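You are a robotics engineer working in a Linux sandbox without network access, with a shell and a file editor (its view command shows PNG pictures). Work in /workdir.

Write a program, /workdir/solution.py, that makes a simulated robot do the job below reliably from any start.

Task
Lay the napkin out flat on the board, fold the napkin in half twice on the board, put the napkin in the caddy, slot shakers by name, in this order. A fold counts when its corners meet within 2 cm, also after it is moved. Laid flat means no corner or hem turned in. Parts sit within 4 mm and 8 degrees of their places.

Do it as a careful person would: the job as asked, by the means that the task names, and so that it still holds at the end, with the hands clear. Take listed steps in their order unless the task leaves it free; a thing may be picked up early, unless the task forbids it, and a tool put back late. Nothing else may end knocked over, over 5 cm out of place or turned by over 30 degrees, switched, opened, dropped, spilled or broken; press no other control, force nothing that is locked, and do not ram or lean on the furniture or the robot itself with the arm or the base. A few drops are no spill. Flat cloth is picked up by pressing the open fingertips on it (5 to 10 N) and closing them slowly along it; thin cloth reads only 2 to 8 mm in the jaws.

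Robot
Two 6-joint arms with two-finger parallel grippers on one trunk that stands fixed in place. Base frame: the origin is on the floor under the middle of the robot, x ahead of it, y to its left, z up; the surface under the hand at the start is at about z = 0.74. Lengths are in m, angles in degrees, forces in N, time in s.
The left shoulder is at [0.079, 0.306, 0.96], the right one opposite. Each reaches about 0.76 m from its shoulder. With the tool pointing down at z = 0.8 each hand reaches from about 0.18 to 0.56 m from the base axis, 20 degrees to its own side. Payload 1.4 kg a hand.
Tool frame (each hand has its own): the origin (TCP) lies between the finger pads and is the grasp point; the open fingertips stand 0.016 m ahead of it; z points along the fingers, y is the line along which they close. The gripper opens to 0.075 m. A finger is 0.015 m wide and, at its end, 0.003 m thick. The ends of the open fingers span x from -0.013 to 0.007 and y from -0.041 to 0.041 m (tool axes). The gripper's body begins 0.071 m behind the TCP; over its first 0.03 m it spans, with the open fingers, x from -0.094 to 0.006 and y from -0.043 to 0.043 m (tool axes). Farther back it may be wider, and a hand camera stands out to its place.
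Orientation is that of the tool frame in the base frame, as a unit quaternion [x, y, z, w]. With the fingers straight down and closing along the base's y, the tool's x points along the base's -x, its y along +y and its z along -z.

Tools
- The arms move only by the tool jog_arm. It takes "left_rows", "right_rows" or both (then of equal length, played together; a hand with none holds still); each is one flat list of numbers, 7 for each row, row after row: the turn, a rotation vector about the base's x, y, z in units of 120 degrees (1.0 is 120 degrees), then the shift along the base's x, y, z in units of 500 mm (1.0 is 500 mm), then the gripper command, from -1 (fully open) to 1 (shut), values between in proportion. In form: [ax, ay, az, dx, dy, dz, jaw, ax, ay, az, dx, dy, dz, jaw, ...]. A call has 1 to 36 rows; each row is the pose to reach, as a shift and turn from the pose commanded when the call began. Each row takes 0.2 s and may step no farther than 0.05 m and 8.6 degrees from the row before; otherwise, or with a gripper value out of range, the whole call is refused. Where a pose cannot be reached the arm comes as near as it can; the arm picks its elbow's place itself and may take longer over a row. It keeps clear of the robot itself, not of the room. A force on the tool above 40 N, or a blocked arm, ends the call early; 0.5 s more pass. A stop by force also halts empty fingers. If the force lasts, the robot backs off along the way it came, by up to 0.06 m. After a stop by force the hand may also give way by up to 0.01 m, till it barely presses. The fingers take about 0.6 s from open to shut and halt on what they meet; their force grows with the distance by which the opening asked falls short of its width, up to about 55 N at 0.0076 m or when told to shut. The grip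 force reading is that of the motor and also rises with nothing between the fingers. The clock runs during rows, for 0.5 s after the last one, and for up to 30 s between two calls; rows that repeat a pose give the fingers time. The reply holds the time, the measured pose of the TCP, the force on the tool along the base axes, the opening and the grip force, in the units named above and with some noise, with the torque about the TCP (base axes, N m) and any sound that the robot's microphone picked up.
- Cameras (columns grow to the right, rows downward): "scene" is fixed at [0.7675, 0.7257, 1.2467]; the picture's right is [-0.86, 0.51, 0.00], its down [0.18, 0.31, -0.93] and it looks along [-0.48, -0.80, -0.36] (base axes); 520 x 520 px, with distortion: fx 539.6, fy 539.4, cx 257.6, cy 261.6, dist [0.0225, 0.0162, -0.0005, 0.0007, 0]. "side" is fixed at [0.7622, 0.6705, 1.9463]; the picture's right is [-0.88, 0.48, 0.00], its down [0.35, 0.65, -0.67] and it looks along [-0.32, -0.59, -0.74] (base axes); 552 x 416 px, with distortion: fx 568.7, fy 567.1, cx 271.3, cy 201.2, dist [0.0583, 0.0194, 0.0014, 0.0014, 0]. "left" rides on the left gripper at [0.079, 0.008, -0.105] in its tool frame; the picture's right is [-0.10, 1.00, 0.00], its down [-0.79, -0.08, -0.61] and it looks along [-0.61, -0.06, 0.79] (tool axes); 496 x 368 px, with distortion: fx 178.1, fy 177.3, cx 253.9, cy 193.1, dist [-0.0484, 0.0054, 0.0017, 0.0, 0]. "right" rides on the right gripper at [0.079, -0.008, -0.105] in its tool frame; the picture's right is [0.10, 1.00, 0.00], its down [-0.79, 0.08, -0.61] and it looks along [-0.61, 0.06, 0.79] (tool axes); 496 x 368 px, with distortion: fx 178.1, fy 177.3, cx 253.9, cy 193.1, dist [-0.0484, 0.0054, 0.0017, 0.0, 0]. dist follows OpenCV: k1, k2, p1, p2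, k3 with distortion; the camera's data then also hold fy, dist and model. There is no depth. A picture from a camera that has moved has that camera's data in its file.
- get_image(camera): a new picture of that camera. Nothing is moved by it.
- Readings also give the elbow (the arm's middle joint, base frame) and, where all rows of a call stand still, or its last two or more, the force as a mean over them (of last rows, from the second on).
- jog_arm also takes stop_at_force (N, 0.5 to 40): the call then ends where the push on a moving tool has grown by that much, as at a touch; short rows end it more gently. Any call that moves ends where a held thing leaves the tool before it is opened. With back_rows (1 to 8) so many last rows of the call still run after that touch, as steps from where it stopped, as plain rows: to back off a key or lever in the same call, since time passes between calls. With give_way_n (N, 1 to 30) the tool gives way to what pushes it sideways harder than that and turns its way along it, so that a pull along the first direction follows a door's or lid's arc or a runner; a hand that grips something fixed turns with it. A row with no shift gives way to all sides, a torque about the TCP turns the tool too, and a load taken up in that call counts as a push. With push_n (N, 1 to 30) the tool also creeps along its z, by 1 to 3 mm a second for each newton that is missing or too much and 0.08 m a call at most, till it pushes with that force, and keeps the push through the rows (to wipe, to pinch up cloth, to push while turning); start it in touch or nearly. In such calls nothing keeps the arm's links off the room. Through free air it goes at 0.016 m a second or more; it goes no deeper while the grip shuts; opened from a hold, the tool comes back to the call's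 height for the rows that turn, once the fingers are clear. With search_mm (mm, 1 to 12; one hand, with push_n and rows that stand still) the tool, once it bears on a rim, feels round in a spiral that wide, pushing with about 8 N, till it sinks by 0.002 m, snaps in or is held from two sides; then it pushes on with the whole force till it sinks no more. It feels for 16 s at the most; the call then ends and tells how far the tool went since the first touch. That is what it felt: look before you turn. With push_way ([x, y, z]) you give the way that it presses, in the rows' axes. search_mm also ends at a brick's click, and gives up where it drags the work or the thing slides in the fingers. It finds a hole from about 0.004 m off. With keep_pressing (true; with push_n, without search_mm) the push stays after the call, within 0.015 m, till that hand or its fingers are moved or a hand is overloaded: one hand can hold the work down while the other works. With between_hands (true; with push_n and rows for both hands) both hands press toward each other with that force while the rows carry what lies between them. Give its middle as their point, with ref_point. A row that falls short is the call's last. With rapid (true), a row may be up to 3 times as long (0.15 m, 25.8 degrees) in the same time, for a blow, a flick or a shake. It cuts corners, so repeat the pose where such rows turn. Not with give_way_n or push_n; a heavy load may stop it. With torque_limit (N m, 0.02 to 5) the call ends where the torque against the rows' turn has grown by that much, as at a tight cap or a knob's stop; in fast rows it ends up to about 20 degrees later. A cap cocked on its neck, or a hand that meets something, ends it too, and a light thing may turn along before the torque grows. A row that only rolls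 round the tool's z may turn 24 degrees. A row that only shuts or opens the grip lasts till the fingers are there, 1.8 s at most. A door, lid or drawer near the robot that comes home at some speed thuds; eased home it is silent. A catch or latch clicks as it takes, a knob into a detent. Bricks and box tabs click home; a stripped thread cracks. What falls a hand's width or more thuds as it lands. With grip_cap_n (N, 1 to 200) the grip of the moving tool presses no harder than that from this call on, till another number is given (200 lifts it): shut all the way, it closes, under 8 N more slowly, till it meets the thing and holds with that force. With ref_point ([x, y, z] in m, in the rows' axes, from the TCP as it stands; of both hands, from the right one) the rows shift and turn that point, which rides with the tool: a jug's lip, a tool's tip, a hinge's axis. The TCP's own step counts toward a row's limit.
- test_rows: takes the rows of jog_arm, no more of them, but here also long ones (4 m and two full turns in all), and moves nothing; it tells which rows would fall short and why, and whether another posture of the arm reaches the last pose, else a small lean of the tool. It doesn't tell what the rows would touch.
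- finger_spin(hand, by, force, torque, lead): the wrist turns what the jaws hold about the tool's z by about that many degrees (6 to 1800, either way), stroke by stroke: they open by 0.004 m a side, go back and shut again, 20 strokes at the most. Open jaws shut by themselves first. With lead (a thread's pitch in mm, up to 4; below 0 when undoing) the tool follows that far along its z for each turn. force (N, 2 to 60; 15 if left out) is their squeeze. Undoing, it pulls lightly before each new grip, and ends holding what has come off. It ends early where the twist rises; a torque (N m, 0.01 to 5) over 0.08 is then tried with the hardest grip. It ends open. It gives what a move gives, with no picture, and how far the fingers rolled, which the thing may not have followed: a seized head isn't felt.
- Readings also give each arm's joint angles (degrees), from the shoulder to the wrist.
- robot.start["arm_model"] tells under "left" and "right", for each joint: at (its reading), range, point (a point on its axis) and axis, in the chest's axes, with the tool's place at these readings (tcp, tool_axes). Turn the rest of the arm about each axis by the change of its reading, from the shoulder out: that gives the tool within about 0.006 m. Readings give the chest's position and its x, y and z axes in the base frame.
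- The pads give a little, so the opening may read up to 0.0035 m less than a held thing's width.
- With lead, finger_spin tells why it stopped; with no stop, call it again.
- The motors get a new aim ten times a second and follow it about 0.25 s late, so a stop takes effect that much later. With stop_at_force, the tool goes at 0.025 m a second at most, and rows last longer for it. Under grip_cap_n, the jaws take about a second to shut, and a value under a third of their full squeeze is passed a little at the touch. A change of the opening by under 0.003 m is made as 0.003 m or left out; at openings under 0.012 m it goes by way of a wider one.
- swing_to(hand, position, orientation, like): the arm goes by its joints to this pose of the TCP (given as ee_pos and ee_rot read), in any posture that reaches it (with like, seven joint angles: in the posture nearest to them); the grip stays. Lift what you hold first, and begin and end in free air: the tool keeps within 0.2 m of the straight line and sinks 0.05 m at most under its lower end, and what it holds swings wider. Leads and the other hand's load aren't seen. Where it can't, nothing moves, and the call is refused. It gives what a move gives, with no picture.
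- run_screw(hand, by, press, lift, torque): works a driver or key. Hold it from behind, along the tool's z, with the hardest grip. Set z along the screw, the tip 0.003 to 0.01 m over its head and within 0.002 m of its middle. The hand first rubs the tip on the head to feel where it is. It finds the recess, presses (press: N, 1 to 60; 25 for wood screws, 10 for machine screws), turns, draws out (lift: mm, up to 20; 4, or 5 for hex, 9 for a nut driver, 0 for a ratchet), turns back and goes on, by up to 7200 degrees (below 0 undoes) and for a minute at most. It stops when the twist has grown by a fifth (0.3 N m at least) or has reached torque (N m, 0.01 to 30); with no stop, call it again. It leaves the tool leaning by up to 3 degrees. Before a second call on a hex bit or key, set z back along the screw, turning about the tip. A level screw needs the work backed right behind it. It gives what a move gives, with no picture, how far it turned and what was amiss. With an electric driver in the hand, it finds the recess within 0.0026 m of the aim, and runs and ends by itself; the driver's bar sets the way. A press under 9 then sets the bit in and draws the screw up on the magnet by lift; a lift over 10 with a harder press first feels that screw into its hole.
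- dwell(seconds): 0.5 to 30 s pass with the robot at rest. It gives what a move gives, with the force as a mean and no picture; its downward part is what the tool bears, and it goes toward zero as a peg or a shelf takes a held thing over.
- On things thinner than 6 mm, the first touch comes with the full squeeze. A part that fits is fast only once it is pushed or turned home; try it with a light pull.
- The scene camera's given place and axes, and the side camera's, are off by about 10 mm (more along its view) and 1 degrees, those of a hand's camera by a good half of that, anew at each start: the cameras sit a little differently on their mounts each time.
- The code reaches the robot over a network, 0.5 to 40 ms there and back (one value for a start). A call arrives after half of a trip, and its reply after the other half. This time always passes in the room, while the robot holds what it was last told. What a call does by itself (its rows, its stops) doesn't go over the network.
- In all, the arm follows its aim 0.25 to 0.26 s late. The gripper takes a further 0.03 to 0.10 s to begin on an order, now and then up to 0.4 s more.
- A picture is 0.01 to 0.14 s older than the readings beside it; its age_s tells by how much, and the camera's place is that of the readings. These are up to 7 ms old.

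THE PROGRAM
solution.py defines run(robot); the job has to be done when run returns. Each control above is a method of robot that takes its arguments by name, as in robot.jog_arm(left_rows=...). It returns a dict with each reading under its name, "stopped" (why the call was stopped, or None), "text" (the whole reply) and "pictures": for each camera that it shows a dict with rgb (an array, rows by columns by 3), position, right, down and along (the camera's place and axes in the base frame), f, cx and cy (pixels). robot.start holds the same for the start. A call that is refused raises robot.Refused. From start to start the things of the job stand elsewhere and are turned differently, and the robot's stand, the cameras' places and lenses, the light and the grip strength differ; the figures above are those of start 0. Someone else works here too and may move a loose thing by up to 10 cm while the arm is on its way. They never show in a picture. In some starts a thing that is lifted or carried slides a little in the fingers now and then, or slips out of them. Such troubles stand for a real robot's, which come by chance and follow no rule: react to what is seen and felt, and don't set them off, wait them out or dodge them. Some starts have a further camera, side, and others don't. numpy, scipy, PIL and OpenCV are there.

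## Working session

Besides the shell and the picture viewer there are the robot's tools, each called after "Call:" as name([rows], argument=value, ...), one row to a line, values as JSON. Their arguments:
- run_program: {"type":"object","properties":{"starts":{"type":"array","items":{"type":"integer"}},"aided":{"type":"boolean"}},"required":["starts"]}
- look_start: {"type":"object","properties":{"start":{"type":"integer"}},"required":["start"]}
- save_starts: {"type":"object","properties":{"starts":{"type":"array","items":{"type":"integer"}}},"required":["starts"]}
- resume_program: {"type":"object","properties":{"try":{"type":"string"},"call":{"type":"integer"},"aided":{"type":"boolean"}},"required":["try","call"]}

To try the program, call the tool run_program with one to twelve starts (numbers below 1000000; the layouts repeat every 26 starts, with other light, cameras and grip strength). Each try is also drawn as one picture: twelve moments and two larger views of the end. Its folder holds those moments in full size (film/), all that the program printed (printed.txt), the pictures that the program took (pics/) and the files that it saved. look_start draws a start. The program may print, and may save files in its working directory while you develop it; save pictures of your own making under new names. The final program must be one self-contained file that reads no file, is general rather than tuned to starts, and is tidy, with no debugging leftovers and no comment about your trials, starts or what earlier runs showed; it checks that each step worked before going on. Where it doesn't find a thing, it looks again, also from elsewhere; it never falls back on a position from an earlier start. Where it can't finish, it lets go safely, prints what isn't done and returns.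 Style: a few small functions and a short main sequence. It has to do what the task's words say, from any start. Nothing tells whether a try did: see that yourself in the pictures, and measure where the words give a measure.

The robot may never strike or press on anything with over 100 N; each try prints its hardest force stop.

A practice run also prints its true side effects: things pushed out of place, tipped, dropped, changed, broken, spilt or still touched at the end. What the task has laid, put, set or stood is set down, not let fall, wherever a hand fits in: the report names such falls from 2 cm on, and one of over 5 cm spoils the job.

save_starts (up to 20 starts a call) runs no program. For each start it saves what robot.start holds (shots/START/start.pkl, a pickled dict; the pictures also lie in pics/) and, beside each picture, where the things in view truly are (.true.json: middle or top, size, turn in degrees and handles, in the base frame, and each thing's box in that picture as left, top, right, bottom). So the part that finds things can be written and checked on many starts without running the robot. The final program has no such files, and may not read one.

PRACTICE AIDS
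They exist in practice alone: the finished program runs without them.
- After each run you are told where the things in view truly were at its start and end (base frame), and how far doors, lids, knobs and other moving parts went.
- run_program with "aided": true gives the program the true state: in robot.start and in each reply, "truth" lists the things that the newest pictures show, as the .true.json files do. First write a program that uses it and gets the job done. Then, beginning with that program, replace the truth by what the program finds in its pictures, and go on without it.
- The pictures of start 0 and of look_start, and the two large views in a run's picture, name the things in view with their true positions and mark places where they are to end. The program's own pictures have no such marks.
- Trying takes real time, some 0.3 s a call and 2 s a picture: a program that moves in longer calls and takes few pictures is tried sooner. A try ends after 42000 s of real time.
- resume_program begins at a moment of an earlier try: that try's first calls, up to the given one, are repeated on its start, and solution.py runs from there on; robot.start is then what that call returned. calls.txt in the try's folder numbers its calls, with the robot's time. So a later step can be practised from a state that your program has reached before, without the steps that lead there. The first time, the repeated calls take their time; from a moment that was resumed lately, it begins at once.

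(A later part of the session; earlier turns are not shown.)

```bash
cd /workdir; cat parts/30_world.py parts/50_napkin_sight.py
```

```text
# ---------------------------------------------------------------- calibration

class World:
    """Estimates the arms' errors and the poses of board and caddy together, from the hands' pictures."""

    PARTS = {"left": slice(0, 20), "right": slice(20, 40), "board": slice(40, 43), "caddy": slice(43, 46)}
    BOXES = {"board": (BOARD_SIZE, is_board), "caddy": (CADDY_SIZE, is_caddy)}
    PLAY = np.r_[[0.001] * 3, [0.003] * 3]          # what the joints' play adds to one picture
    LOST = np.array([0.025, 0.025, 0.06])

    def __init__(self, start):
        self.arms = {hand: Arm(start["arm_model"][hand], start["chest position"]) for hand in HANDS}
        self.state = np.zeros(46)
        self.covariance = np.diag(np.r_[Arm.ERROR_SPREAD, Arm.ERROR_SPREAD, self.LOST, self.LOST] ** 2)

    def reset(self, name, xy):
        part = self.PARTS[name]
        self.state[part] = [xy[0], xy[1], 0]
        self.covariance[part, :] = self.covariance[:, part] = 0
        self.covariance[part, part] = np.diag(self.LOST ** 2)

    def loosen(self):
        """Allows for board and caddy having slid a little."""
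        self.covariance[40:, 40:] += np.diag(np.tile([0.003, 0.003, 0.008], 2) ** 2)

    def frame(self, name, state=None):
        """The frame of the board or caddy, at the middle of its underside."""
        x, y, yaw = (self.state if state is None else state)[self.PARTS[name]]
        return pose([x, y, TABLE_Z], turn(yaw * UP))

    def correction(self, hand, q, state=None):
        return self.arms[hand].correction(q, (self.state if state is None else state)[self.PARTS[hand]])

    def mount(self, hand, state=None):
        """The true camera in the frame of the camera as given."""
        errors = (self.state if state is None else state)[self.PARTS[hand]]
        return pose(errors[14:17], turn(errors[17:20]))

    def update(self, measure, parts, rounds):
        """An iterated Kalman update. `measure(state, round)` gives a residual function of the state and the play."""
        prior = np.r_[self.state, np.zeros(6)]
        information = np.zeros((52, 52))
        information[:46, :46] = np.linalg.inv(self.covariance)
        information[46:, 46:] = np.diag(self.PLAY ** -2.0)
        active = np.r_[tuple(self.PARTS[part] for part in parts) + (slice(46, 52),)]
        state, total = prior.copy(), information
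        for scale in rounds:
            residual = measure(state, scale)
            for _ in range(3):
                error = residual(state)
                jacobian = np.zeros((len(error), 52))
                for k in active:
                    jacobian[:, k] = (residual(state + 1e-5 * np.eye(52)[k]) - error) / 1e-5
                weighted = jacobian.T / (1 + (error / scale) ** 2)
                total = information + weighted @ jacobian
                state -= np.linalg.solve(total, weighted @ error + information @ (state - prior))
        self.state, self.covariance = state[:46], np.linalg.inv(total)[:46, :46]
        return state

    def register(self, hand, view, q, rough=False):
        """Fits a hand's picture to the outlines of board and caddy; returns how many edge points of each were found and in view."""
        given, counts = view.given_pose, {}

        def camera(state):
            return nudged(self.correction(hand, q, state) @ given @ self.mount(hand, state), state[46:])

        def measure(state, scale):
            view.pose, edges = camera(state), {}
            for name, (size, belongs) in self.BOXES.items():
                T = self.frame(name, state)
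                points, outward, along = box_outline(size, apply(np.linalg.inv(T), view.place))
                found, uv, normal = find_edges(view, apply(T, points), outward @ T[:3, :3].T, along @ T[:3, :3].T,
                                               belongs, round(6 * scale))
                edges[name] = points[found], uv, normal
                counts[name] = found.sum(), view.colours(apply(T, points))[1].sum()

            def residual(state):
                T = camera(state)
                return np.concatenate([((view.project(apply(self.frame(name, state), points), T) - uv) * normal).sum(1)
                                       for name, (points, uv, normal) in edges.items()])
            return residual

        view.pose = camera(self.update(measure, (hand, "board", "caddy"), (5, 3, 1.5, 0.5) if rough else (1.5, 0.5)))
        return counts

    def register_fingers(self, hand, view, brightness):
        """Fits the camera's mount to where it sees the open fingertips; returns whether it saw both."""
        points = apply(view.tool_in_camera, [FINGER_POINT * [1, -1, 1], FINGER_POINT])
        seen = [find_fingertip(brightness, uv) for uv in view.project(points, self.mount(hand))]
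        if any(tip is None for tip in seen):
            return False
        self.update(lambda *_: lambda state: 2 * (view.project(points, self.mount(hand, state)) - seen).ravel(),
                    (hand,), (100,))
        return True


# ---------------------------------------------------------------- seeing the napkin

def disc(radius):
    return cv2.getStructuringElement(cv2.MORPH_ELLIPSE, (2 * radius + 1,) * 2)


def reshape_mask(mask, operation, radius):
    return cv2.morphologyEx(mask.astype(np.uint8), operation, disc(radius)) > 0


def cloth_on_board(rgb, on_board):
    """The share of cloth at each cell of a picture, by how much of the wood's yellow is missing."""
    red, yellow = tones(rgb)[1:]
    checks = reshape_mask(is_check(rgb) | on_board & (red > 0.2 + 1.5 * np.abs(yellow)), cv2.MORPH_OPEN, 2)
    near = reshape_mask(checks, cv2.MORPH_DILATE, 28)
    yellow = (rgb[..., 1] - rgb[..., 2]) / (rgb[..., 0] + 4)
    if not checks.any() or not (on_board & ~near).any():
        return np.zeros(checks.shape)
    wood, cloth = np.median(yellow[on_board & ~near]), np.median(yellow[checks])
    share = np.clip((wood - yellow) / (wood - cloth), 0, 1)
    return np.where(on_board, share * near, reshape_mask(checks, cv2.MORPH_CLOSE, 14))


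class Napkin:
    """The outline of the napkin, in steps of a millimetre, and its four corners, anticlockwise from the far left."""

    def __init__(self, mask, grid, z):
        contours = cv2.findContours(mask.astype(np.uint8), cv2.RETR_EXTERNAL, cv2.CHAIN_APPROX_NONE)[0]
        contour = max(contours, key=cv2.contourArea)
        self.area = cv2.contourArea(contour) * grid.step ** 2 / NAPKIN_SIDE ** 2
        points = ndimage.gaussian_filter1d(grid.place(contour[:, 0, ::-1]), 2, axis=0, mode="wrap")
        run = np.r_[0, np.cumsum(np.linalg.norm(np.diff(points, axis=0), axis=1))]
        marks = np.arange(0, run[-1], 0.001)
        self.outline = np.c_[np.interp(marks, run, points[:, 0]), np.interp(marks, run, points[:, 1]), np.full(len(marks), z)]
        self.middle = at_height(grid.place(np.argwhere(mask).mean(0)), z)
        self.yaw = wrap(-cv2.minAreaRect(contour)[2], 90)
        self.axis = heading_of(np.linalg.eigh(np.cov(np.argwhere(mask).T))[1][:, 1])
        self.marks = [np.argmax(self.outline @ direction(self.yaw + angle)) for angle in (45, 135, -135, -45)]
        self.corners = self.outline[self.marks]

    def farthest(self, way):
        return self.outline[np.argmax(self.outline @ way)]

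    def stretch(self, start, stop):
        return self.outline[np.arange(start, stop) % len(self.outline)]

    def inward(self, k):
        """The way from a corner into the cloth."""
        return unit(self.stretch(self.marks[k] - 50, self.marks[k] + 50).mean(0) - self.corners[k])

    def side_middle(self, k):
        middle = (self.corners[k] + self.corners[(k + 1) % 4]) / 2
        return self.outline[np.linalg.norm(self.outline - middle, axis=1).argmin()]

    def sides(self):
        """The lengths of the left, near, right and far side."""
        return np.linalg.norm(np.roll(self.corners, -1, 0) - self.corners, axis=1)

    def bluntness(self, k):
        """By how much a corner falls short of the point where its two hems would meet."""
        lines = [cv2.fitLine(self.stretch(self.marks[k] + a, self.marks[k] + b)[:, :2].astype(np.float32),
                             cv2.DIST_L2, 0, 0.01, 0.01).ravel() for a, b in ((-70, -25), (25, 70))]
        steps = np.linalg.lstsq(np.c_[lines[0][:2], -lines[1][:2]], lines[1][2:] - lines[0][2:], rcond=None)[0]
        return (self.corners[k, :2] - lines[0][2:] - steps[0] * lines[0][:2]) @ self.inward(k)[:2]

    def shortfalls(self):
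        return np.maximum(NAPKIN_SIDE - self.sides(), 0)

    def flaws(self):
        """How much cloth seems to be missing at each corner."""
        return self.shortfalls() + np.roll(self.shortfalls(), 1) + [2 * abs(self.bluntness(k)) for k in range(4)]

    def is_flat(self):
        return self.area > 0.93 and self.shortfalls().max() < 0.016 and max(map(self.bluntness, range(4))) < 0.01


def napkin_on_board(rig, views):
    board = board_top(rig)
    grid = Grid(board[:3, 3], BOARD_SIZE + 0.2, 0.001)
    on_board = (np.abs((grid.xy - board[:2, 3]) @ board[:2, :2]) < BOARD_SIZE[:2] / 2 - 0.005).all(-1)
    total, weights = np.zeros(grid.shape), np.full(grid.shape, 1e-9)
    for view in views:
        rgb, seen = grid.picture(view, BOARD_Z + 0.002)
        weight = seen / (((grid.xy - view.place[:2]) ** 2).sum(-1) + (view.place[2] - BOARD_Z) ** 2) ** 2
        total += weight * cloth_on_board(rgb * seen[..., None], on_board & seen)
        weights += weight
    mask = reshape_mask(total / weights > 0.55, cv2.MORPH_OPEN, 3)
    return Napkin(mask, grid, BOARD_Z) if mask.sum() > 8000 else None


def see_napkin(rig):
    """Looks at the near and the far half of the board, with the other hand too if that shows no napkin."""
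    rig.world.loosen()
    board = board_top(rig)
    hand = rig.nearer(board[:3, 3])
    for hand in (hand, other(hand)):
        rig.openings[hand] = 0.0
        napkin = napkin_on_board(rig, [rig.look_at(hand, apply(board, x * AHEAD), 0.96, 0) for x in (-0.085, 0.09)])
        if napkin:
            return napkin
    raise Unfinished("the napkin is not to be seen on the board")
```

```bash
cd /workdir; cat parts/60_cloth.py
```

```text
# ---------------------------------------------------------------- handling the napkin

SOFT_CORNERS = np.array([0, 0.025, 0, 0.02])       # the weave lets two opposite corners tuck under more easily


def pressing(newtons):
    return {"push_n": newtons, "push_way": [0, 0, -1]}


class Pinch:
    """Two places for the open fingertips; `share` is how much of the way between them the first finger goes."""

    def __init__(self, first, second, facing, share=0.5):
        self.first, self.tilt = first, 0
        self.middle, self.across = (first + second) / 2, unit((second - first) * [1, 1, 0])
        self.bite, self.slope = np.linalg.norm(second - first), np.arcsin(unit(second - first)[2])
        self.heading = facing + wrap(heading_of(self.across) + 90 - facing, 180)
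        self.drift = (share - 0.5) * self.across

    def pose(self, rig, hand):
        """The most upright pose for this pinch that the arm reaches."""
        slide = 0.00025 * direction(self.heading)           # how far pressed fingers slide for each degree of tilt
        poses = [leaned(tool_pose(self.middle - more * slide, self.heading, self.tilt + more), self.slope * np.cross(self.across, UP))
                 for more in range(0, 48 - self.tilt, 3)]
        return next((T for T in poses if rig.reaches(hand, T) and rig.reaches(hand, shifted(T, 0.04 * UP))),
                    rig.eased(hand, poses[0]))

    def rows(self, openings):
        """Rows in which the jaws go through these openings while the fingers keep to their shares."""
        return [(np.r_[self.drift * (openings[0] - opening), 0, 0, 0], opening) for opening in openings[1:]]


def hem_pinch(hem, outward, depth, facing, slope=0.004):
    """One finger holds the cloth down; the other, on the bare board, pushes all layers of the hem up to it."""
    return Pinch(hem - depth * outward + slope * UP, hem + 0.012 * outward, facing, share=0)


def level(rig, hands):
    """Presses the open fingertips down and rocks each hand toward its finger that bears nothing yet."""
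    rig.grip({hand: rig.openings[hand] for hand in hands}, rows=10, **pressing(9))
    axes = {hand: rig.read_pose(hand)[:3, 0] for hand in hands}
    gains, before = np.ones(len(axes)), 0
    for _ in range(7):
        torques = np.array([axis @ rig.reading[hand + "_torque"] for hand, axis in axes.items()])
        rocked(rig, axes)
        if np.abs(torques).max() < 0.05:
            break
        gains, before = np.where(torques * before < 0, 0.6, 1) * gains, torques
        rocks = gains * np.clip(0.11 * torques, -0.022, 0.022)
        rig.jog({hand: [(np.r_[0, 0, 0, rock * axes[hand]], rig.openings[hand])] * 2 for hand, rock in zip(axes, rocks)}, **pressing(9))


def pick_up(rig, pinches, height=0.024):
    """Presses the fingertips on the cloth and closes them; returns whether every hand holds some."""
    board = board_top(rig)
    poses = {hand: pinch.pose(rig, hand) for hand, pinch in pinches.items()}
    rig.openings.update({hand: pinch.bite for hand, pinch in pinches.items()})
    if rig.travel({hand: shifted(T, 0.05 * UP) for hand, T in poses.items()}):
        return False
    views = [rig.look(hand) for hand in pinches]
    above = {hand: shifted(board_top(rig) @ np.linalg.inv(board) @ T, 0.013 * UP) for hand, T in poses.items()}
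    if rig.go(above, 0.1):
        return False
    rig.settle(above)
    level(rig, pinches)
    steps = np.r_[np.linspace(1, 0, int(max(pinch.bite for pinch in pinches.values()) / 0.0042) + 1), 0, 0, 0]
    if rig.jog({hand: pinch.rows(pinch.bite * steps) for hand, pinch in pinches.items()}, **pressing(7)):
        rig.grip(dict.fromkeys(pinches, 0.0), rows=3)
    rig.jog({hand: [(np.r_[0.01 * k * UP, 0, 0, 0], 0.0) for k in (1, 2)] for hand in pinches})
    rig.rise(pinches, BOARD_Z + height, 0.05)
    rig.busy |= set(pinches)
    return holds_cloth(rig, pinches)


def holds_cloth(rig, hands):
    return all(0.0006 < rig.gap(hand) < 0.01 for hand in hands)


def let_go(rig, pinches, height=CLEAR_Z):
    """Brings what the hands still hold down to the board, opens the jaws the way they closed and lifts them away."""
    high = [hand for hand in pinches if holds_cloth(rig, [hand]) and rig.tip(hand)[2] > BOARD_Z + 0.045]
    if high:
        rig.go({hand: shifted(rig.tool(hand), onto_board(rig, rig.tip(hand), 0.03) + 0.012 * UP - rig.tip(hand)) for hand in high}, 0.1)
    shut = {hand: pinch for hand, pinch in pinches.items() if rig.openings[hand] == 0}
    if shut:
        rig.jog({hand: pinch.rows(np.r_[0, np.linspace(0.013, pinch.bite, 5), pinch.bite]) for hand, pinch in shut.items()})
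    rig.rise(pinches, height, 0.1)
    rig.busy -= set(pinches)


def onto_board(rig, point, margin):
    """The nearest point of the board's top that keeps this margin to its edges."""
    board, play = board_top(rig), BOARD_SIZE[:2] / 2 - margin
    return apply(board, [*np.clip(apply(np.linalg.inv(board), at_height(point, BOARD_Z))[:2], -play, play), 0])


def all_on_board(rig, points, margin):
    return all(np.linalg.norm(onto_board(rig, point, margin) - point) < 1e-4 for point in points)


def place_on_board(rig, size, wished):
    """The frame of the place nearest to `wished` where a cloth of this size lies well on the board."""
    return pose(onto_board(rig, wished, np.divide(size, 2) + 0.016), board_top(rig)[:3, :3])


def stroke(rig, start, end):
    """Presses the shut fingertips on the cloth and slides it over the board."""
    hand = min(HANDS, key=lambda hand: max(rig.distance(hand, start), rig.distance(hand, end)))
    far = max(start, end, key=lambda point: rig.distance(hand, point))
    heading = 0 if rig.distance(hand, far) < 0.58 else rig.bearing(hand, far) - 90 * side_of(hand)
    above = {hand: shifted(rig.eased(hand, tool_pose(far + 0.015 * UP, heading)), start - far)}
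    rig.openings[hand] = 0.0
    if not rig.travel(above):
        rig.settle(above, 0.002)
        rig.grip({hand: 0.0}, rows=8, **pressing(5))
        for share in (1, 0.7):
            if rig.go({hand: shifted(rig.tool(hand), share * (end - rig.tip(hand)) * [1, 1, 0])}, 0.06, **pressing(3)):
                break
    rig.rise([hand], BOARD_Z + 0.03, 0.08)


def draw_corners_out(rig, napkin):
    """Draws each corner that needs it to its place on the board, the farthest first; returns the napkin as it then lies."""
    waiting = np.ones(4)
    for _ in range(4):
        place = place_on_board(rig, NAPKIN_SIDE + 0.01, (0.42, 0))
        local = apply(np.linalg.inv(place), napkin.corners) * CORNER_SIGNS
        missing = waiting * np.linalg.norm(np.maximum(NAPKIN_SIDE / 2 - local[:, :2], 0), axis=1)
        k = missing.argmax()
        if missing[k] < 0.009:
            break
        start = onto_board(rig, napkin.corners[k] + 0.016 * napkin.inward(k), 0.008)
        stroke(rig, start, apply(place, CORNER_SIGNS[k] * (NAPKIN_SIDE / 2 - 0.01)))
        napkin, waiting[k] = see_napkin(rig), 0
    return napkin


def unroll_corner(rig, napkin, k):
    """Slides the cloth inward from beside a corner, so that what is tucked under there rolls out."""
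    hems = [unit(napkin.corners[(k + step) % 4] - napkin.corners[k]) for step in (1, -1)]
    way = unit((napkin.shortfalls()[[k, k - 1]] + 0.015) @ hems)
    start = napkin.corners[k] + 0.035 * (hems[0] + hems[1]) + 0.02 * way
    stroke(rig, start, start + 0.09 * way)


def lay_flat(rig):
    """Spreads the napkin by its corners till it lies flat; returns it as it lies."""
    napkin, unrolled = see_napkin(rig), np.zeros(4)
    for attempt in range(10):
        napkin = draw_corners_out(rig, napkin)
        if napkin.is_flat() and all_on_board(rig, napkin.corners, 0.006):
            return napkin
        if napkin.area > 0.8 or attempt > 1:
            k = np.argmax(napkin.flaws() + SOFT_CORNERS - 0.012 * unrolled)
            unroll_corner(rig, napkin, k)
            napkin, unrolled[k] = see_napkin(rig), unrolled[k] + 1
    raise Unfinished("the napkin does not lie flat")


# ---------------------------------------------------------------- folding

HEM_X = 0.255                                      # a hem nearer to the robot than this is hard to pinch


def push_away(rig, napkin):
    """Slides the flat napkin till both hands have room at its near hem; returns it as it lies."""
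    for _ in range(3):
        short = HEM_X - napkin.corners[1:3, 0].min()
        if short < 0.01:
            break
        start = onto_board(rig, napkin.side_middle(3) - 0.07 * AHEAD, short + 0.03)
        stroke(rig, start, start + (short + 0.01) * AHEAD)
        napkin = see_napkin(rig)
    return napkin


def hem_frame(corners):
    """The frame of a near hem, from its left and right corner."""
    left, right = corners["left"], corners["right"]
    return pose((left + right) / 2, turn(np.radians(heading_of(left - right) - 90) * UP))


def pleat(corner, inward, facing, inset=0.012, bite=0.045):
    """Both fingers, on the bare board beside a corner, push its two hems together."""
    middle, across = corner + inset * inward, np.cross(inward, UP)
    return Pinch(middle - bite / 2 * across, middle + bite / 2 * across, facing)


def corner_pinch(hand, corner, hem):
    """The weave gives differently at the near corners: the left is pushed in along its diagonal, the right pleated."""
    side = side_of(hand)
    inward = hem[:3, :3] @ direction(-45 * side)
    kind = PAR[hand + "_pinch"]
    if kind[0] == "push":
        return hem_pinch(corner, -inward, kind[1], 45 * side, 0)
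    return pleat(corner, inward, -45 * side, *kind[1:])


def near_corners(napkin):
    return {hand: napkin.farthest(direction(135 * side_of(hand))) for hand in HANDS}


def page_side(rig):
    """The second fold turns the end that is nearer to the robot's middle: 1 for the right end, -1 for the left."""
    return 1 if board_top(rig)[1, 3] >= 0 else -1


def strip_place(rig):
    """Where the middle of the open side is to lie after the first fold."""
    middle = board_top(rig)[:3, 3]
    return np.array([max(middle[0] - BOARD_SIZE[0] / 2 + 0.036, 0.32), middle[1] - 0.005, BOARD_Z])


def drape(rig, grips):
    """Lets the cloth hang from the hands, lays its lower half on the board and brings the held hem half way back."""
    place = strip_place(rig) + [0.025, 0.008, 0]
    steps = [(-0.09, 0.335), (-0.065, 0.3), (0.005, 0.255), (0.13, 0.14), (0.09, 0.115)]
    paths = {hand: [shifted(rig.tool(hand), [0.04, 0, 0.15])] +
             [shifted(T, place + [x, side_of(hand) * NAPKIN_SIDE / 2, z]) for x, z in steps] for hand, T in grips.items()}
    return not rig.go(paths, 0.1) and holds_cloth(rig, HANDS)


def lay_on_lower_corners(rig, grips):
    """Lowers the held corners onto the ones on the board."""
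    for steps in ([(0.06, 0.095), (0.03, 0.07)], [(0.012, 0.035), (0, 0.012)]):
        below = near_corners(napkin_on_board(rig, [rig.look(hand) for hand in HANDS]))
        hem = hem_frame(below)[:3, :3]
        paths = {hand: [pose(below[hand], hem) @ shifted(T, np.add([x, 0, z], PAR[hand])) for x, z in steps]
                 for hand, T in grips.items()}
        rig.go(paths, 0.06)
    rig.settle({hand: path[-1] for hand, path in paths.items()}); probe("placed")


def fold_by_corners(rig, napkin):
    """Lifts the napkin by its near corners and folds it; returns whether it was picked up."""
    corners = {"left": napkin.corners[1], "right": napkin.corners[2]}
    hem = hem_frame(corners)
    pinches = {hand: corner_pinch(hand, corner, hem) for hand, corner in corners.items()}
    held = pick_up(rig, pinches)
    if held:
        grips = {}
        for hand, pinch in pinches.items():
            inset = (pinch.middle + pinch.drift * pinch.bite - corners[hand]) @ hem[:3, :3] * [1, 1, 0]
            R = hem[:3, :3].T @ rig.tool(hand)[:3, :3]
            grips[hand] = pose(inset - R @ TIP, R)
        if drape(rig, grips):
            lay_on_lower_corners(rig, grips)
    let_go(rig, pinches)
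    return held


def draw_into_caddy(rig, napkin):
    """Draws the folded napkin by its closed corner over the rim of the caddy, low, so that it keeps its folds."""
    corner = napkin.farthest(direction(-45))
    path = apply(compartment(rig), PAR["carry"])
    hand = min(HANDS, key=lambda hand: max(rig.distance(hand, corner), rig.distance(hand, path[-1])))
    pinch = hem_pinch(corner, unit(corner - napkin.middle), 0.035, 45)
    if pick_up(rig, {hand: pinch}):
        rig.go({hand: [tool_pose(at_height(rig.tip(hand), 0.79), pinch.heading)] +
                [tool_pose(point, heading) for point, heading in zip(path, (20, 35, 45))]}, 0.08)
        probe("carried")
    rig.grip({hand: 0.04}, rows=4)
    rig.rise([hand], CLEAR_Z, 0.1)
```

```bash
cd /workdir; cat exp/p18.py exp/base.py exp/wrap.py dev/debug.py
```

```text
def turned_about(T, point, angle):
    R = turn(np.radians(angle) * UP)
    return pose(point - R @ point, R) @ T
def swivel(rig, cloth, size, axis, angle, goal):
    middles, shares = [], np.linspace(0, 1, 4 + int(abs(angle) / 6))
    for t in shares:
        half = np.abs(turn(np.radians(axis + t * angle) * UP)[:2, :2]) @ size / 2
        m = onto_board(rig, cloth.middle + t * (goal - cloth.middle), half + 0.006); m[0] = max(m[0], 0.24 + half[0])
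        middles.append(m)
    P = [cloth.middle] + middles
    hand = min(HANDS, key=lambda hand: max(rig.distance(hand, p) for p in P))
    heading = rig.bearing(hand, P[len(P) // 2]) - angle / 2
    tilt = next((tilt for tilt in range(0, 36, 4) if all(rig.reaches(hand, tool_pose(p + 0.01 * UP, heading + t * angle, tilt)) for p, t in zip(P[1:], shares))), 36)
    log("swivel", hand, round(angle), "far %.2f" % max(rig.distance(hand, p) for p in P), "tilt", tilt)
    rig.openings[hand] = 0.055
    above = {hand: tool_pose(P[0] + 0.02 * UP, heading, tilt)}
    if rig.travel(above): return
    rig.settle(above, 0.002); level(rig, [hand])
    T, at = rig.tool(hand), rig.tip(hand)
    rig.go({hand: [shifted(turned_about(T, at, t * angle), p - P[0]) for p, t in zip(P[1:], shares)]}, 0.06, **pressing(5))
    rig.rise([hand], BOARD_Z + 0.04, 0.08)
def turn_strip(rig, strip):
    goals = [onto_board(rig, np.array([0.42, y, BOARD_Z]), np.array([0.18, 0.105])) for y in np.arange(-0.2, 0.21, 0.01)]
    def cost(g):
        turning = min(max(rig.distance(hand, g), rig.distance(hand, strip.middle)) for hand in HANDS)
        return max(turning, 0.48) + max(0.48, *(rig.distance(hand, g + [-0.14, side_of(hand) * 0.06, 0]) for hand in HANDS)) + 0.05 * abs(g[1])
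    goal = min(goals, key=cost); axis = strip.axis % 180
    for _ in range(2):
        swivel(rig, strip, np.array([NAPKIN_SIDE, NAPKIN_SIDE / 2]), axis, -axis, goal)
        strip = see_napkin(rig); result(rig, "turned"); axis = wrap(strip.axis, 180); log("axis", round(axis))
        if abs(axis) < 15 and all_on_board(rig, strip.corners[1:3], 0.012) and strip.corners[1:3, 0].min() > 0.24: break
    return strip
def grip_on(rig, hand, pinch, corner, hem):
    inset = (pinch.middle + pinch.drift * pinch.bite - corner) @ hem[:3, :3] * [1, 1, 0]
    R = hem[:3, :3].T @ rig.tool(hand)[:3, :3]
    return pose(inset - R @ TIP, R)
def on_outline(n, p): return n.outline[np.linalg.norm(n.outline - p, axis=1).argmin()]
def open_corner(n, opened):
    yaw = opened + wrap(n.yaw + 45 - opened, 90)
    near = n.outline[np.linalg.norm(n.outline - n.farthest(direction(yaw)), axis=1) < 0.06]
    normals = [direction(yaw + a) for a in (45, -45)]
    return at_height(sum((near @ v).max() * v for v in normals), BOARD_Z), normals
def take_end(rig, strip, V):
    for attempt in range(2):
        corners = dict(left=strip.corners[1], right=strip.corners[2]); yaw = wrap(strip.axis, 180); R = turn(np.radians(yaw) * UP)
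        if V.get("hem"):
            pinches = {hand: hem_pinch(on_outline(strip, corners[hand] - side_of(hand) * 0.02 * R[:, 1]) + side_of(hand) * 0.004 * R[:, 1], -R[:, 0], V["hem"], -90 * side_of(hand), 0.002) for hand in HANDS}
            for p in pinches.values(): p.tilt = 27
            ok = pick_up(rig, pinches, 0.014)
            sep = np.linalg.norm(rig.tip("left") - rig.tip("right")) + 0.003
            grips = {}
            for hand in HANDS:
                Q = R.T @ rig.tool(hand)[:3, :3]; grips[hand] = pose(np.array([V["hem"], side_of(hand) * sep / 2, 0]) - Q @ TIP, Q)
            width = 2 * (corners["left"] - rig.tip("left")) @ R[:, 1] + sep
        else:
            pa = pleat(corners["left"], direction(yaw - 45), -45, *V.get("A", (0.02, 0.064)))
            pe = hem_pinch(corners["right"], -direction(yaw + 45), 0.032, -45, 0.002)
            pinches = dict(left=pa, right=pe)
            ok = pick_up(rig, dict(left=pa), 0.014) and 0.0018 <= rig.gap("left") < 0.005
            if ok:
                rig.go(dict(left=leaned(tool_pose(at_height(pa.middle, BOARD_Z + 0.01), pa.heading), np.cross(direction(-100), UP) * np.radians(30))), 0.1)
                rig.openings["right"] = pe.bite; rig.travel(dict(right=shifted(pe.pose(rig, "right"), 0.07 * UP)))
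                seen = napkin_on_board(rig, [rig.look("right")])
                E = seen.farthest(-direction(yaw + 45)) if seen else corners["right"]; log("E moved", ((E - corners["right"]) * 1000).round())
                if np.linalg.norm(E - corners["right"]) < 0.045:
                    corners["right"] = E; pe = pinches["right"] = hem_pinch(E, -direction(yaw + 45), 0.032, -45, 0.002)
                ok = pick_up(rig, dict(right=pe), 0.012)
            width = V.get("width", 0.166)
            grips = {hand: shifted(grip_on(rig, hand, pinch, corners[hand], pose(np.zeros(3), R)), side_of(hand) * width / 2 * LEFT) for hand, pinch in pinches.items()}
        probe("heldE")
        if ok: return pinches, grips, pose(hem_frame(corners)[:3, 3], R), width
        let_go(rig, pinches); TAG[0] = "strip"; strip = see_napkin(rig); result(rig, "again"); TAG[0] = "fold2"
    raise Unfinished("end not taken")
def hands_at(rig, grips, frames, speed=0.1):
    stop = rig.go({hand: [f @ T for f in frames] for hand, T in grips.items()}, speed)
    if stop: log("stop", stop)
def lower_corner(seen):
    k = np.argmax(seen.outline @ direction(150)); corner = seen.outline[k]
    ends = [seen.stretch(k + a, k + b) for a, b in ((15, 110), (-110, -15))]
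    hem, side = sorted(ends, key=lambda P: P[:, 1].mean())
    line = cv2.fitLine(hem[:, :2].astype(np.float32), cv2.DIST_L2, 0, 0.01, 0.01).ravel()
    R = turn(np.radians(np.clip(wrap(heading_of(line) - 90, 180), -20, 20)) * UP)
    near = (seen.outline[np.linalg.norm(seen.outline - corner, axis=1) < 0.04] - corner) @ R
    return pose(corner + near[:, 1].max() / 2 * R[:, 1], R)
def drape2(rig, pinches, grips, hem, width, V):
    place = pose(onto_board(rig, np.array([0.41, 0, BOARD_Z]), np.array([0.145, 0.12])) - 0.055 * AHEAD)
    up = {hand: leaned(T, np.radians(-12) * LEFT) for hand, T in grips.items()}
    low, top = hem @ pose([0.03, 0, 0.15]), place @ pose([-0.09, 0, 0.335])
    hands_at(rig, up, [low, top]); probe("top2")
    for k in range(V.get("lands", 2)):
        if k: hands_at(rig, up, [place @ pose([0.01, 0, 0.26]), top], 0.15)
        rig.grip({h: 0.0 for h in HANDS}, rows=2); C = truth_now(rig); hang = C[2] - C[1]
        hands_at(rig, up, [place @ pose(p) for p in [(-0.065, 0, 0.3), (0.005, 0, 0.255), (0.07, 0, 0.195), (0.13, 0, 0.14)]], 0.12)
        C = truth_now(rig); log("LAND", ((C[2] - C[1]) * 1000).round().astype(int).tolist(), "hang", (hang * 1000).round().astype(int).tolist(), "sep", int(1000 * np.linalg.norm(rig.tip("left") - rig.tip("right"))))
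    hands_at(rig, grips, [place @ pose([0.09, 0, 0.115])])
    bias = V.get("bias", (0, 0) if V.get("hem") else (0.004, 0.004))
    for steps in ([(0.06, 0.095), (0.03, 0.07)], [(0.012, 0.035), (0, 0.016)]):
        corner = lower_corner(napkin_on_board(rig, [rig.look(hand) for hand in HANDS])); log("lower", ((corner - board_top(rig))[:2, 3] * 1000).round(), round(heading_of(corner[:3, 0])))
        frames = [corner @ pose([x + bias[0], bias[1] - width / 2, z]) for x, z in steps]
        hands_at(rig, grips, frames, 0.06)
    rig.settle({hand: frames[-1] @ T for hand, T in grips.items()}); probe("placed2")
    let_go(rig, pinches)
def close_up(rig, point, tag):
    hand = rig.nearer(point); v = rig.look_at(hand, point, 0.85, 0); u = v.project(point).astype(int)
    a = np.pad(np.clip(v.rgb, 0, 255).astype(np.uint8), ((90, 90), (90, 90), (0, 0)))[u[1]:u[1] + 180, u[0]:u[0] + 180]
    if a.size: cv2.imwrite("s%03d_%s.png" % (SPY[0].n, tag), cv2.resize(a, (440, 440), interpolation=cv2.INTER_CUBIC)[..., ::-1])
def nip(rig, hand, pinch, closed, tag):
    T = pinch.pose(rig, hand); rig.openings[hand] = pinch.bite
    if rig.travel({hand: shifted(T, 0.02 * UP)}): return
    rig.settle({hand: shifted(T, 0.02 * UP)}); level(rig, [hand])
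    rig.jog({hand: pinch.rows(np.r_[np.linspace(pinch.bite, closed, int((pinch.bite - closed) / 0.0042) + 1), closed, closed])}, **pressing(7)); probe("h" + tag)
    if closed < 0.013: rig.jog({hand: pinch.rows(np.array([closed, 0.018, 0.018]))})
    rig.rise([hand], BOARD_Z + 0.06, 0.06); probe("g" + tag)
def gather(rig, n, steps):
    corner, normals = open_corner(n, 135); out = unit(sum(normals)); hand = rig.nearer(corner); b = rig.bearing(hand, corner)
    for kind, closed in steps:
        if kind == "P": pinch = pleat(corner, -out, b, 0.027, 0.072)
        elif kind == "D": pinch = hem_pinch(corner - 0.004 * out, out, 0.055, b)
        else:
            k = "UV".index(kind); pinch = hem_pinch(corner - 0.02 * normals[1 - k], normals[k], 0.052, b)
        nip(rig, hand, pinch, closed, kind)
def carry(rig, n, V):
    hand = "right"; inside = compartment(rig); kind = V["carry"]; angle = -90 if kind == "closed" else 90
    goal = onto_board(rig, np.array([min(inside[0, 3] + 0.08, 0.47), inside[1, 3], BOARD_Z]), 0.105)
    swivel(rig, n, np.array([0.16, 0.16]), n.yaw, angle - n.yaw, goal); TAG[0] = "slid"; n = see_napkin(rig); result(rig, "slid")
    corner, normals = open_corner(n, -135); out = unit(sum(normals))
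    if kind == "closed": pinch = hem_pinch(n.farthest(out), out, 0.04, -45)
    elif kind == "hem": pinch = hem_pinch(corner - 0.028 * normals[1], normals[0], 0.06, 0)
    elif kind == "diag": pinch = hem_pinch(corner - 0.006 * out, out, 0.063, -45)
    else: pinch = pleat(corner, -out, 45, 0.033, 0.075)
    if pick_up(rig, {hand: pinch}, 0.022):
        probe("heldC"); T = rig.tool(hand); tip = rig.tip(hand); back = corner - pinch.middle - pinch.drift * pinch.bite
        end = apply(inside, [-0.09, -0.09, 0]) - back; along = lambda t, z: at_height(tip + t * (end - tip), z)
        h = V.get("h", 0.795)
        rig.go({hand: [shifted(T, p - tip) for p in (along(0.03, h), along(0.8, h), along(1, 0.762))]}, 0.07); probe("carried")
    rig.jog({hand: pinch.rows(np.r_[0, np.linspace(0.013, 0.035, 4), 0.035])}); rig.rise([hand], CLEAR_Z, 0.1); rig.busy.clear(); rig.openings[hand] = 0.0
    v = rig.look_at(hand, inside[:3, 3], 0.97, 0); note(rig, "caddy", [v], None, inside[:3, 3]); result(rig, "caddy")
    inside = compartment(rig); signs = np.array([1, 1, 0]) * (1 if kind == "closed" else -1)
    for k, (a, stop) in enumerate(V.get("funnel", [(0.055, 0.035), (0.04, 0.022)])):
        C = apply(np.linalg.inv(inside), truth_now(rig)) * signs
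        if spread(C) > 90: break
        start, end = apply(inside, (C.max(0) - a) * signs), apply(inside, (np.array([0.123, 0.1215, 0]) - stop) * signs)
        stroke(rig, start + 0.006 * UP, end)
        rig.rise([hand], CLEAR_Z); v = rig.look_at(hand, inside[:3, 3], 0.97, 0); note(rig, "corner%d" % k, [v], None, inside[:3, 3]); result(rig, "cornered")

P, D, U, W = ("P", 0.0), ("D", 0.008), ("U", 0.008), ("V", 0.008)
VARIANTS = {2888: dict(hem=0.042, g=[P, D], carry="hem"), 2914: dict(g=[P, D], carry="closed"), 2940: dict(g=[U, W], carry="pleat"),
            2249: dict(hem=0.042, g=[U, W], carry="closed"), 2275: dict(g=[D, P], carry="hem"), 2301: dict(hem=0.032, g=[D, P], carry="diag"),
            2222: dict(hem=0.042, g=[W, U], carry="pleat"), 2248: dict(g=[P], carry="diag"), 2274: dict(hem=0.032, g=[P], carry="closed"),
            2113: dict(hem=0.042, g=[D, P], carry="hem"), 2139: dict(g=[W, U], carry="closed"), 2165: dict(g=[P, D], carry="pleat")}
def experiment(robot):
    V = VARIANTS[START]; log("V", V); CAP[0] = 200
    PAR.update(dict(left=(0.002, 0.013, 0), right=(-0.005, -0.004, 0)) if V.get("hem") else dict(left=(0.002, 0.018, 0), right=(-0.005, 0.001, 0)))
    rig = Rig(robot); survey(rig); RIG[:] = [rig]
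    n = lay_flat(rig); log("FLAT"); CAP[0] = 480
    while not fold_by_corners(rig, push_away(rig, n)): n = lay_flat(rig)
    TAG[0] = "strip"; n = see_napkin(rig); result(rig, "strip")
    TAG[0] = "turned"; n = turn_strip(rig, n)
    TAG[0] = "fold2"; drape2(rig, *take_end(rig, n, V), V)
    TAG[0] = "square"; n = see_napkin(rig); result(rig, "square")
    if spread(truth("napkin", "own_corners")) > 90: return
    gather(rig, n, V["g"]); close_up(rig, open_corner(n, 135)[0], "near2")
    TAG[0] = "fixed"; n = see_napkin(rig); result(rig, "fixed")
    carry(rig, n, V)
X, Y = np.eye(3)[:2]
START = int(os.getcwd().split("start")[-1].split("_")[0]) if "start" in os.getcwd() else 0
def state(rig, tag, cams=()):
    for c in cams or ("scene",):
        im = SPY[0].get_image(camera=c)["pictures"][c]["rgb"]
        if cams: cv2.imwrite("s%03d_%s_%s.png" % (SPY[0].n, tag, c), im[..., ::-1])
    C = truth("napkin", "own_corners"); B = truth("board", "top")
    d = lambda i, j: int(round(1000 * np.linalg.norm(C[i] - C[j])))
    log("@" + tag, ((C - B) * 1000).round().astype(int).tolist(), "sides", [d(0, 1), d(1, 2), d(2, 3), d(3, 0)], "diag", [d(0, 2), d(1, 3)],
        "open", truth("napkin", "lies_open"), "top", int(1000 * (truth("napkin", "top_z") - BOARD_Z)))
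    return C
def resumed(robot, run, k):
    import glob
    return restore(robot, sorted(glob.glob("/workdir/runs/%s_start%d/cp*.pkl" % (run, START)))[k], START)[0]
def variant():
    L = open("/workdir/tmp/queue.txt").read().split("\n"); open("/workdir/tmp/queue.txt", "w").write("\n".join(L[1:]))
    log("variant", L[0]); return eval("dict(" + L[0] + ")")
def spread(C):
    return int(1000 * max(np.linalg.norm(a - b) for a in C for b in C))

def truth_now(rig):
    SPY[0].get_image(camera="scene"); return truth("napkin", "own_corners")
def pairs(rig, tag):
    """corners relative to the board, in the order far-left, near-left, near-right, far-right of the flat napkin"""
    C = truth_now(rig)[[1, 2, 3, 0]]; D = ((C - board_top(rig)[:3, 3]) * 1000).round().astype(int)
    log("#" + tag, D.tolist(), "L", (D[0] - D[1]).tolist(), "R", (D[3] - D[2]).tolist(), "spread", spread(C)); return C
AID = [True]
def note(rig, tag, views, napkin=None, point=None):
    C = None
    line = ""
    if SPY[0].truth:
        C = truth("napkin", "own_corners"); B = board_top(rig)[:3, 3]
        err = [int(1000 * np.linalg.norm((C - p)[:, :2], axis=1).min()) for p in napkin.corners] if napkin else None
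        line = "z%s open %.2f err %s" % (((C - B)[:, 2] * 1000).round().astype(int), truth("napkin", "lies_open"), np.array(err))
    if napkin: log("@" + tag[:6], line, "A%.2f" % napkin.area, (napkin.sides() * 1000).astype(int), "b%s" % np.array([int(1000 * napkin.bluntness(k)) for k in range(4)]))
    pickle.dump(dict(views=[dict(v.__dict__, rgb=v.rgb.astype(np.float16), free=v.free.astype(np.uint8)) for v in views], state=rig.world.state, C=C, open=truth("napkin", "lies_open") if C is not None else 0), open("k%03d_%s.pkl" % (SPY[0].n, tag), "wb"))
    z = BOARD_Z if point is None else point[2]
    g = Grid(board_top(rig)[:3, 3] if point is None else point, (0.44, 0.44) if point is None else (0.3, 0.3), 0.001); P = [g.picture(v, z + 0.002) for v in views]
    w = [s * (1e-6 + np.exp(-np.linalg.norm(g.xy - v.place[:2] - [0.05, 0], axis=-1) / 0.01 + 20)) for (c, s), v in zip(P, views)]
    im = np.clip(sum(c * k[..., None] for (c, s), k in zip(P, w)) / (sum(w)[..., None] + 1e-12), 0, 255).astype(np.uint8)[..., ::-1].copy()
    for c in [] if C is None else C: cv2.circle(im, tuple(int(k) for k in g.cell(c)[::-1]), 4, (0, 255, 0), 1)
    for c in napkin.corners if napkin else []: cv2.circle(im, tuple(int(k) for k in g.cell(c)[::-1]), 2, (255, 255, 0), -1)
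    cv2.imwrite("s%03d_%s.png" % (SPY[0].n, tag), im[::-1, ::-1]); checkpoint(rig)
TAG = ["start"]
_nob = napkin_on_board
def napkin_on_board(rig, views):
    n = _nob(rig, views); RIG[:] = [rig]; note(rig, TAG[0], views, n); return n
_pick_up = pick_up
ROCK = []
def rocked(rig, axes): ROCK.append([round(float(a @ rig.reading[h + "_torque"]) * 100) for h, a in axes.items()] + [round(rig.reading[h + "_contact_force"][2]) for h in axes])
def pick_up(rig, pinches, *a, **k):
    ROCK[:] = []; ok = _pick_up(rig, pinches, *a, **k); log("rock", np.array(ROCK).T.tolist())
    log("pick", ok, [(h[0], "t%d" % round(np.degrees(np.arccos(-p.pose(rig, h)[2, 2]))), ((rig.tip(h) - p.middle - p.drift * p.bite)[:2] * 1000).round().astype(int).tolist(), rig.gap(h)) for h, p in pinches.items()])
    return ok
def tagged(name):
    f = globals()[name]
    def g(*a, **k):
        TAG[0] = name[:11]; return f(*a, **k)
    globals()[name] = g
for name in ("draw_corners_out", "unroll_corner", "fold_by_corners", "push_away", "draw_into_caddy"): tagged(name)

PAR = dict(left_pinch=('push', 0.027), right_pinch=('pleat',), left=(-0.002, 0.003, 0), right=(-0.004, 0.003, 0), d1=0.027, d2=0.032, slope2=0.002, spring=0.9, h=0.012,
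           path=[(-0.09, 0.335), (-0.065, 0.3), (0.005, 0.255), (0.13, 0.14), (0.09, 0.13), (0.04, 0.1)],
           carry=[(-0.06, 0.12, 0.049), (-0.01, 0.01, 0.034), (0.09, -0.09, 0.014)])
def snap2(tag, cam="scene"):
    im = SPY[0].get_image(camera=cam)["pictures"][cam]
    if cam != "scene":
        return cv2.imwrite("s%03d_%s.png" % (SPY[0].n, tag), cv2.resize(im["rgb"][10:330, 94:414], (440, 440))[..., ::-1])
    v = View(im); u = v.project(truth("napkin", "own_corners").mean(0) + 0.02 * UP).astype(int)
    a = np.pad(im["rgb"], ((120, 120), (120, 120), (0, 0)))[u[1]:u[1] + 240, u[0]:u[0] + 240]
    if a.size: cv2.imwrite("s%03d_%s.png" % (SPY[0].n, tag), cv2.resize(a, (440, 440))[..., ::-1])
def probe(tag):
    rig = RIG[0]; snap2("p" + tag); C = truth("napkin", "own_corners"); B = board_top(rig)[:3, 3]
    log("#" + tag, ((C - B) * 1000).round().astype(int).tolist(), "tips", [((rig.tip(h) - B) * 1000).round().astype(int).tolist() for h in HANDS], [rig.gap(h) for h in HANDS]); return C
def result(rig, tag):
    C = truth_now(rig); D = ((C - board_top(rig)[:3, 3]) * 1000).round().astype(int)
    order = min(([0, 1, 2, 3], [0, 3, 1, 2], [0, 2, 1, 3]), key=lambda o: np.linalg.norm(D[o[0]] - D[o[1]]) + np.linalg.norm(D[o[2]] - D[o[3]]))
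    log("=" + tag, D.tolist(), "pairs", [(D[order[k]] - D[order[k + 1]]).tolist() for k in (0, 2)], "spread", spread(C), "open", truth("napkin", "lies_open"), "top", int(1000 * (truth("napkin", "top_z") - BOARD_Z)))

def shaker_truth(rig):
    SPY[0].get_image(camera="scene"); return {t["name"].split()[0]: t for t in SPY[0].truth if t["name"].endswith("shaker")}
def in_caddy(p):
    c = [t for t in SPY[0].truth + SPY[0].start.get("truth", []) if t["name"] == "caddy"][0]; o = np.array(c["top"]) + [0.036, 0, -0.006] if "top" in c else np.array(c["centre"]) - [0, 0, 0.015]
    return np.array(p) - o
def held_truth():
    S = [t for t in SPY[0].truth if t["name"].endswith("shaker")]
    t = max(S, key=lambda t: t["centre"][2]) if HELD[0] is None else ([t for t in S if t["name"].startswith(HELD[0])] or [None])[0]
    return t and (t["name"][:3], (in_caddy(t["centre"]) * 1000).round().astype(int).tolist(), t["tilt"])
HELD = [None]
def aligned(rig, hand, miss):
    if SPY[0].truth: log("  miss", (miss * 1000).round(1), "true", held_truth(), "gap", rig.gap(hand))
def pressed(rig, hand, h):
    snap2("pressed", hand)
    if SPY[0].truth: log("  pressed %.1f" % (h * 1000), "true", held_truth(), "F", rig.reading[hand + "_contact_force"])
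def taken(rig, hand, tilt, name):
    HELD[0] = name; log("taken", hand, tilt, name, hand and rig.gap(hand), hand and hand in rig.loads and (rig.loads[hand][8:].mean(0) * 1000).round(1)); checkpoint(rig)
_look = Rig.look
def look(self, hand, rough=False):
    v = _look(self, hand, rough)
    if TAG[0] == "shakers":
        pickle.dump(dict(view=dict(v.__dict__, rgb=v.rgb.astype(np.float16), free=v.free.astype(np.uint8)), state=self.world.state, hand=hand, truth=SPY[0].truth, load=self.loads.get(hand)), open("v%03d.pkl" % SPY[0].n, "wb"))
    return v
Rig.look = look
_cbp = cap_by_parallax
def cap_by_parallax(views, near):
    r = _cbp(views, near); log("  cap", None if r is None else ((r - near) * 1000).round(1), None if r is None else round(r[2], 3)); return r
def stage(rig, name, f, *a):
    try: return f(rig, *a)
    except Unfinished as e: log("UNFINISHED", name, e)
def saved_napkin(rig, run, call):
    import glob
    views = []
    for d in pickle.load(open(glob.glob("/workdir/runs/%s_start%d/k%03d_*.pkl" % (run, START, call))[0], "rb"))["views"]:
        v = View.__new__(View); v.__dict__.update(d, rgb=d["rgb"].astype(np.float32), free=d["free"].astype(np.float32)); views.append(v)
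    return _nob(rig, views)
def at_call(robot, run, call):
    rig = restore(robot, "/workdir/runs/%s_start%d/cp%03d.pkl" % (run, START, call), START)[0]; log("clock", time.strftime("%H:%M:%S")); return rig


# ---- development only
import pickle, os, time, sys, traceback
np.set_printoptions(suppress=True, linewidth=200, precision=3)
class Spy:
    def __init__(s, robot):
        s.r, s.start, s.Refused, s.n = robot, robot.start, robot.Refused, 0
        s.truth = robot.start.get("truth"); s.calls = []; s.t = 0; s.boards = [t for t in s.truth or [] if t["name"] == "board"]
    def __getattr__(s, name):
        def call(**kw):
            if s.t > CAP[0]: raise TimeoutError("cap")
            r = getattr(s.r, name)(**kw); s.n += 1; s.t = r.get("t", s.t)
            if r.get("truth"): s.truth = r["truth"]
            s.boards = s.boards or [t for t in s.truth or [] if t["name"] == "board"]
            if r.get("stopped"): log("STOPPED", r["stopped"])
            for k in r:
                if "out of reach" in k or "short" in k: log(k, r[k])
            s.calls.append((name, kw, {k: v for k, v in r.items() if k != "pictures"}))
            return r
        return call
SPY = [None]; CAP = [1500]
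def log(*a):
    with open("log.txt", "a") as f: print("[%d %.0fs]" % (SPY[0].n, SPY[0].t), *a, file=f)
def truth(name, key="centre"):
    v = np.array([t[key] for t in SPY[0].truth if t["name"] == name and key in t][0])
    if RIG and key in ("centre", "top", "own_corners", "corners"):
        b = [t for t in SPY[0].boards if "yaw" in t][0]
        v = apply(RIG[0].world.frame("board") @ np.linalg.inv(pose([*b.get("top", b.get("centre"))[:2], TABLE_Z], turn(np.radians(b["yaw"] + 90) * UP))), v)
    return v
RIG = []; LIGHT = [None]
def snap(tag, cams=("scene",)):
    for c in cams:
        if c in ("side",) and c not in SIDE: continue
        im = SPY[0].get_image(camera=c)["pictures"][c]["rgb"]
        cv2.imwrite("s%03d_%s_%s.png" % (SPY[0].n, tag, c), im[..., ::-1])
    t = [t for t in SPY[0].truth or [] if t["name"] == "napkin"]
    if t: log("snap", tag, t[0]["own_corners"], {k: v for k, v in t[0].items() if k not in ("own_corners", "corners", "name")})
SIDE = ["side"]
def keep(tag, obj):
    pickle.dump(obj.__dict__ if isinstance(obj, View) else obj, open("k%03d_%s.pkl" % (SPY[0].n, tag), "wb"))
def checkpoint(rig, **extra):
    pickle.dump(({k: v for k, v in rig.__dict__.items() if k not in ("robot", "world")}, rig.world.state, rig.world.covariance, dict(extra, start=LIGHT[0], boards=SPY[0].boards)), open("cp%03d.pkl" % SPY[0].n, "wb"))
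    log("checkpoint")
def restore(robot, path, start):
    class R0: pass
    d, state, covariance, extra = pickle.load(open(path, "rb"))
    r0 = R0(); r0.start = extra.get("start") or pickle.load(open("/workdir/shots/%d/start.pkl" % start, "rb")); LIGHT[0] = dict(r0.start, pictures={})
    rig = Rig(r0); rig.world.state, rig.world.covariance = state, covariance
    if extra.get("boards"): SPY[0].boards = extra["boards"]
    rig.__dict__.update(d); rig.robot = robot
    RIG[:] = [rig]
    if 'left_ee_pos' in robot.start: rig.reading = robot.start
    return rig, extra
def run(robot):
    SPY[0] = Spy(robot); LIGHT[0] = dict(robot.start, pictures={})
    try: experiment(SPY[0])
    except Exception: log(traceback.format_exc())
    finally: pickle.dump(SPY[0].calls, open("calls.pkl", "wb"))
```

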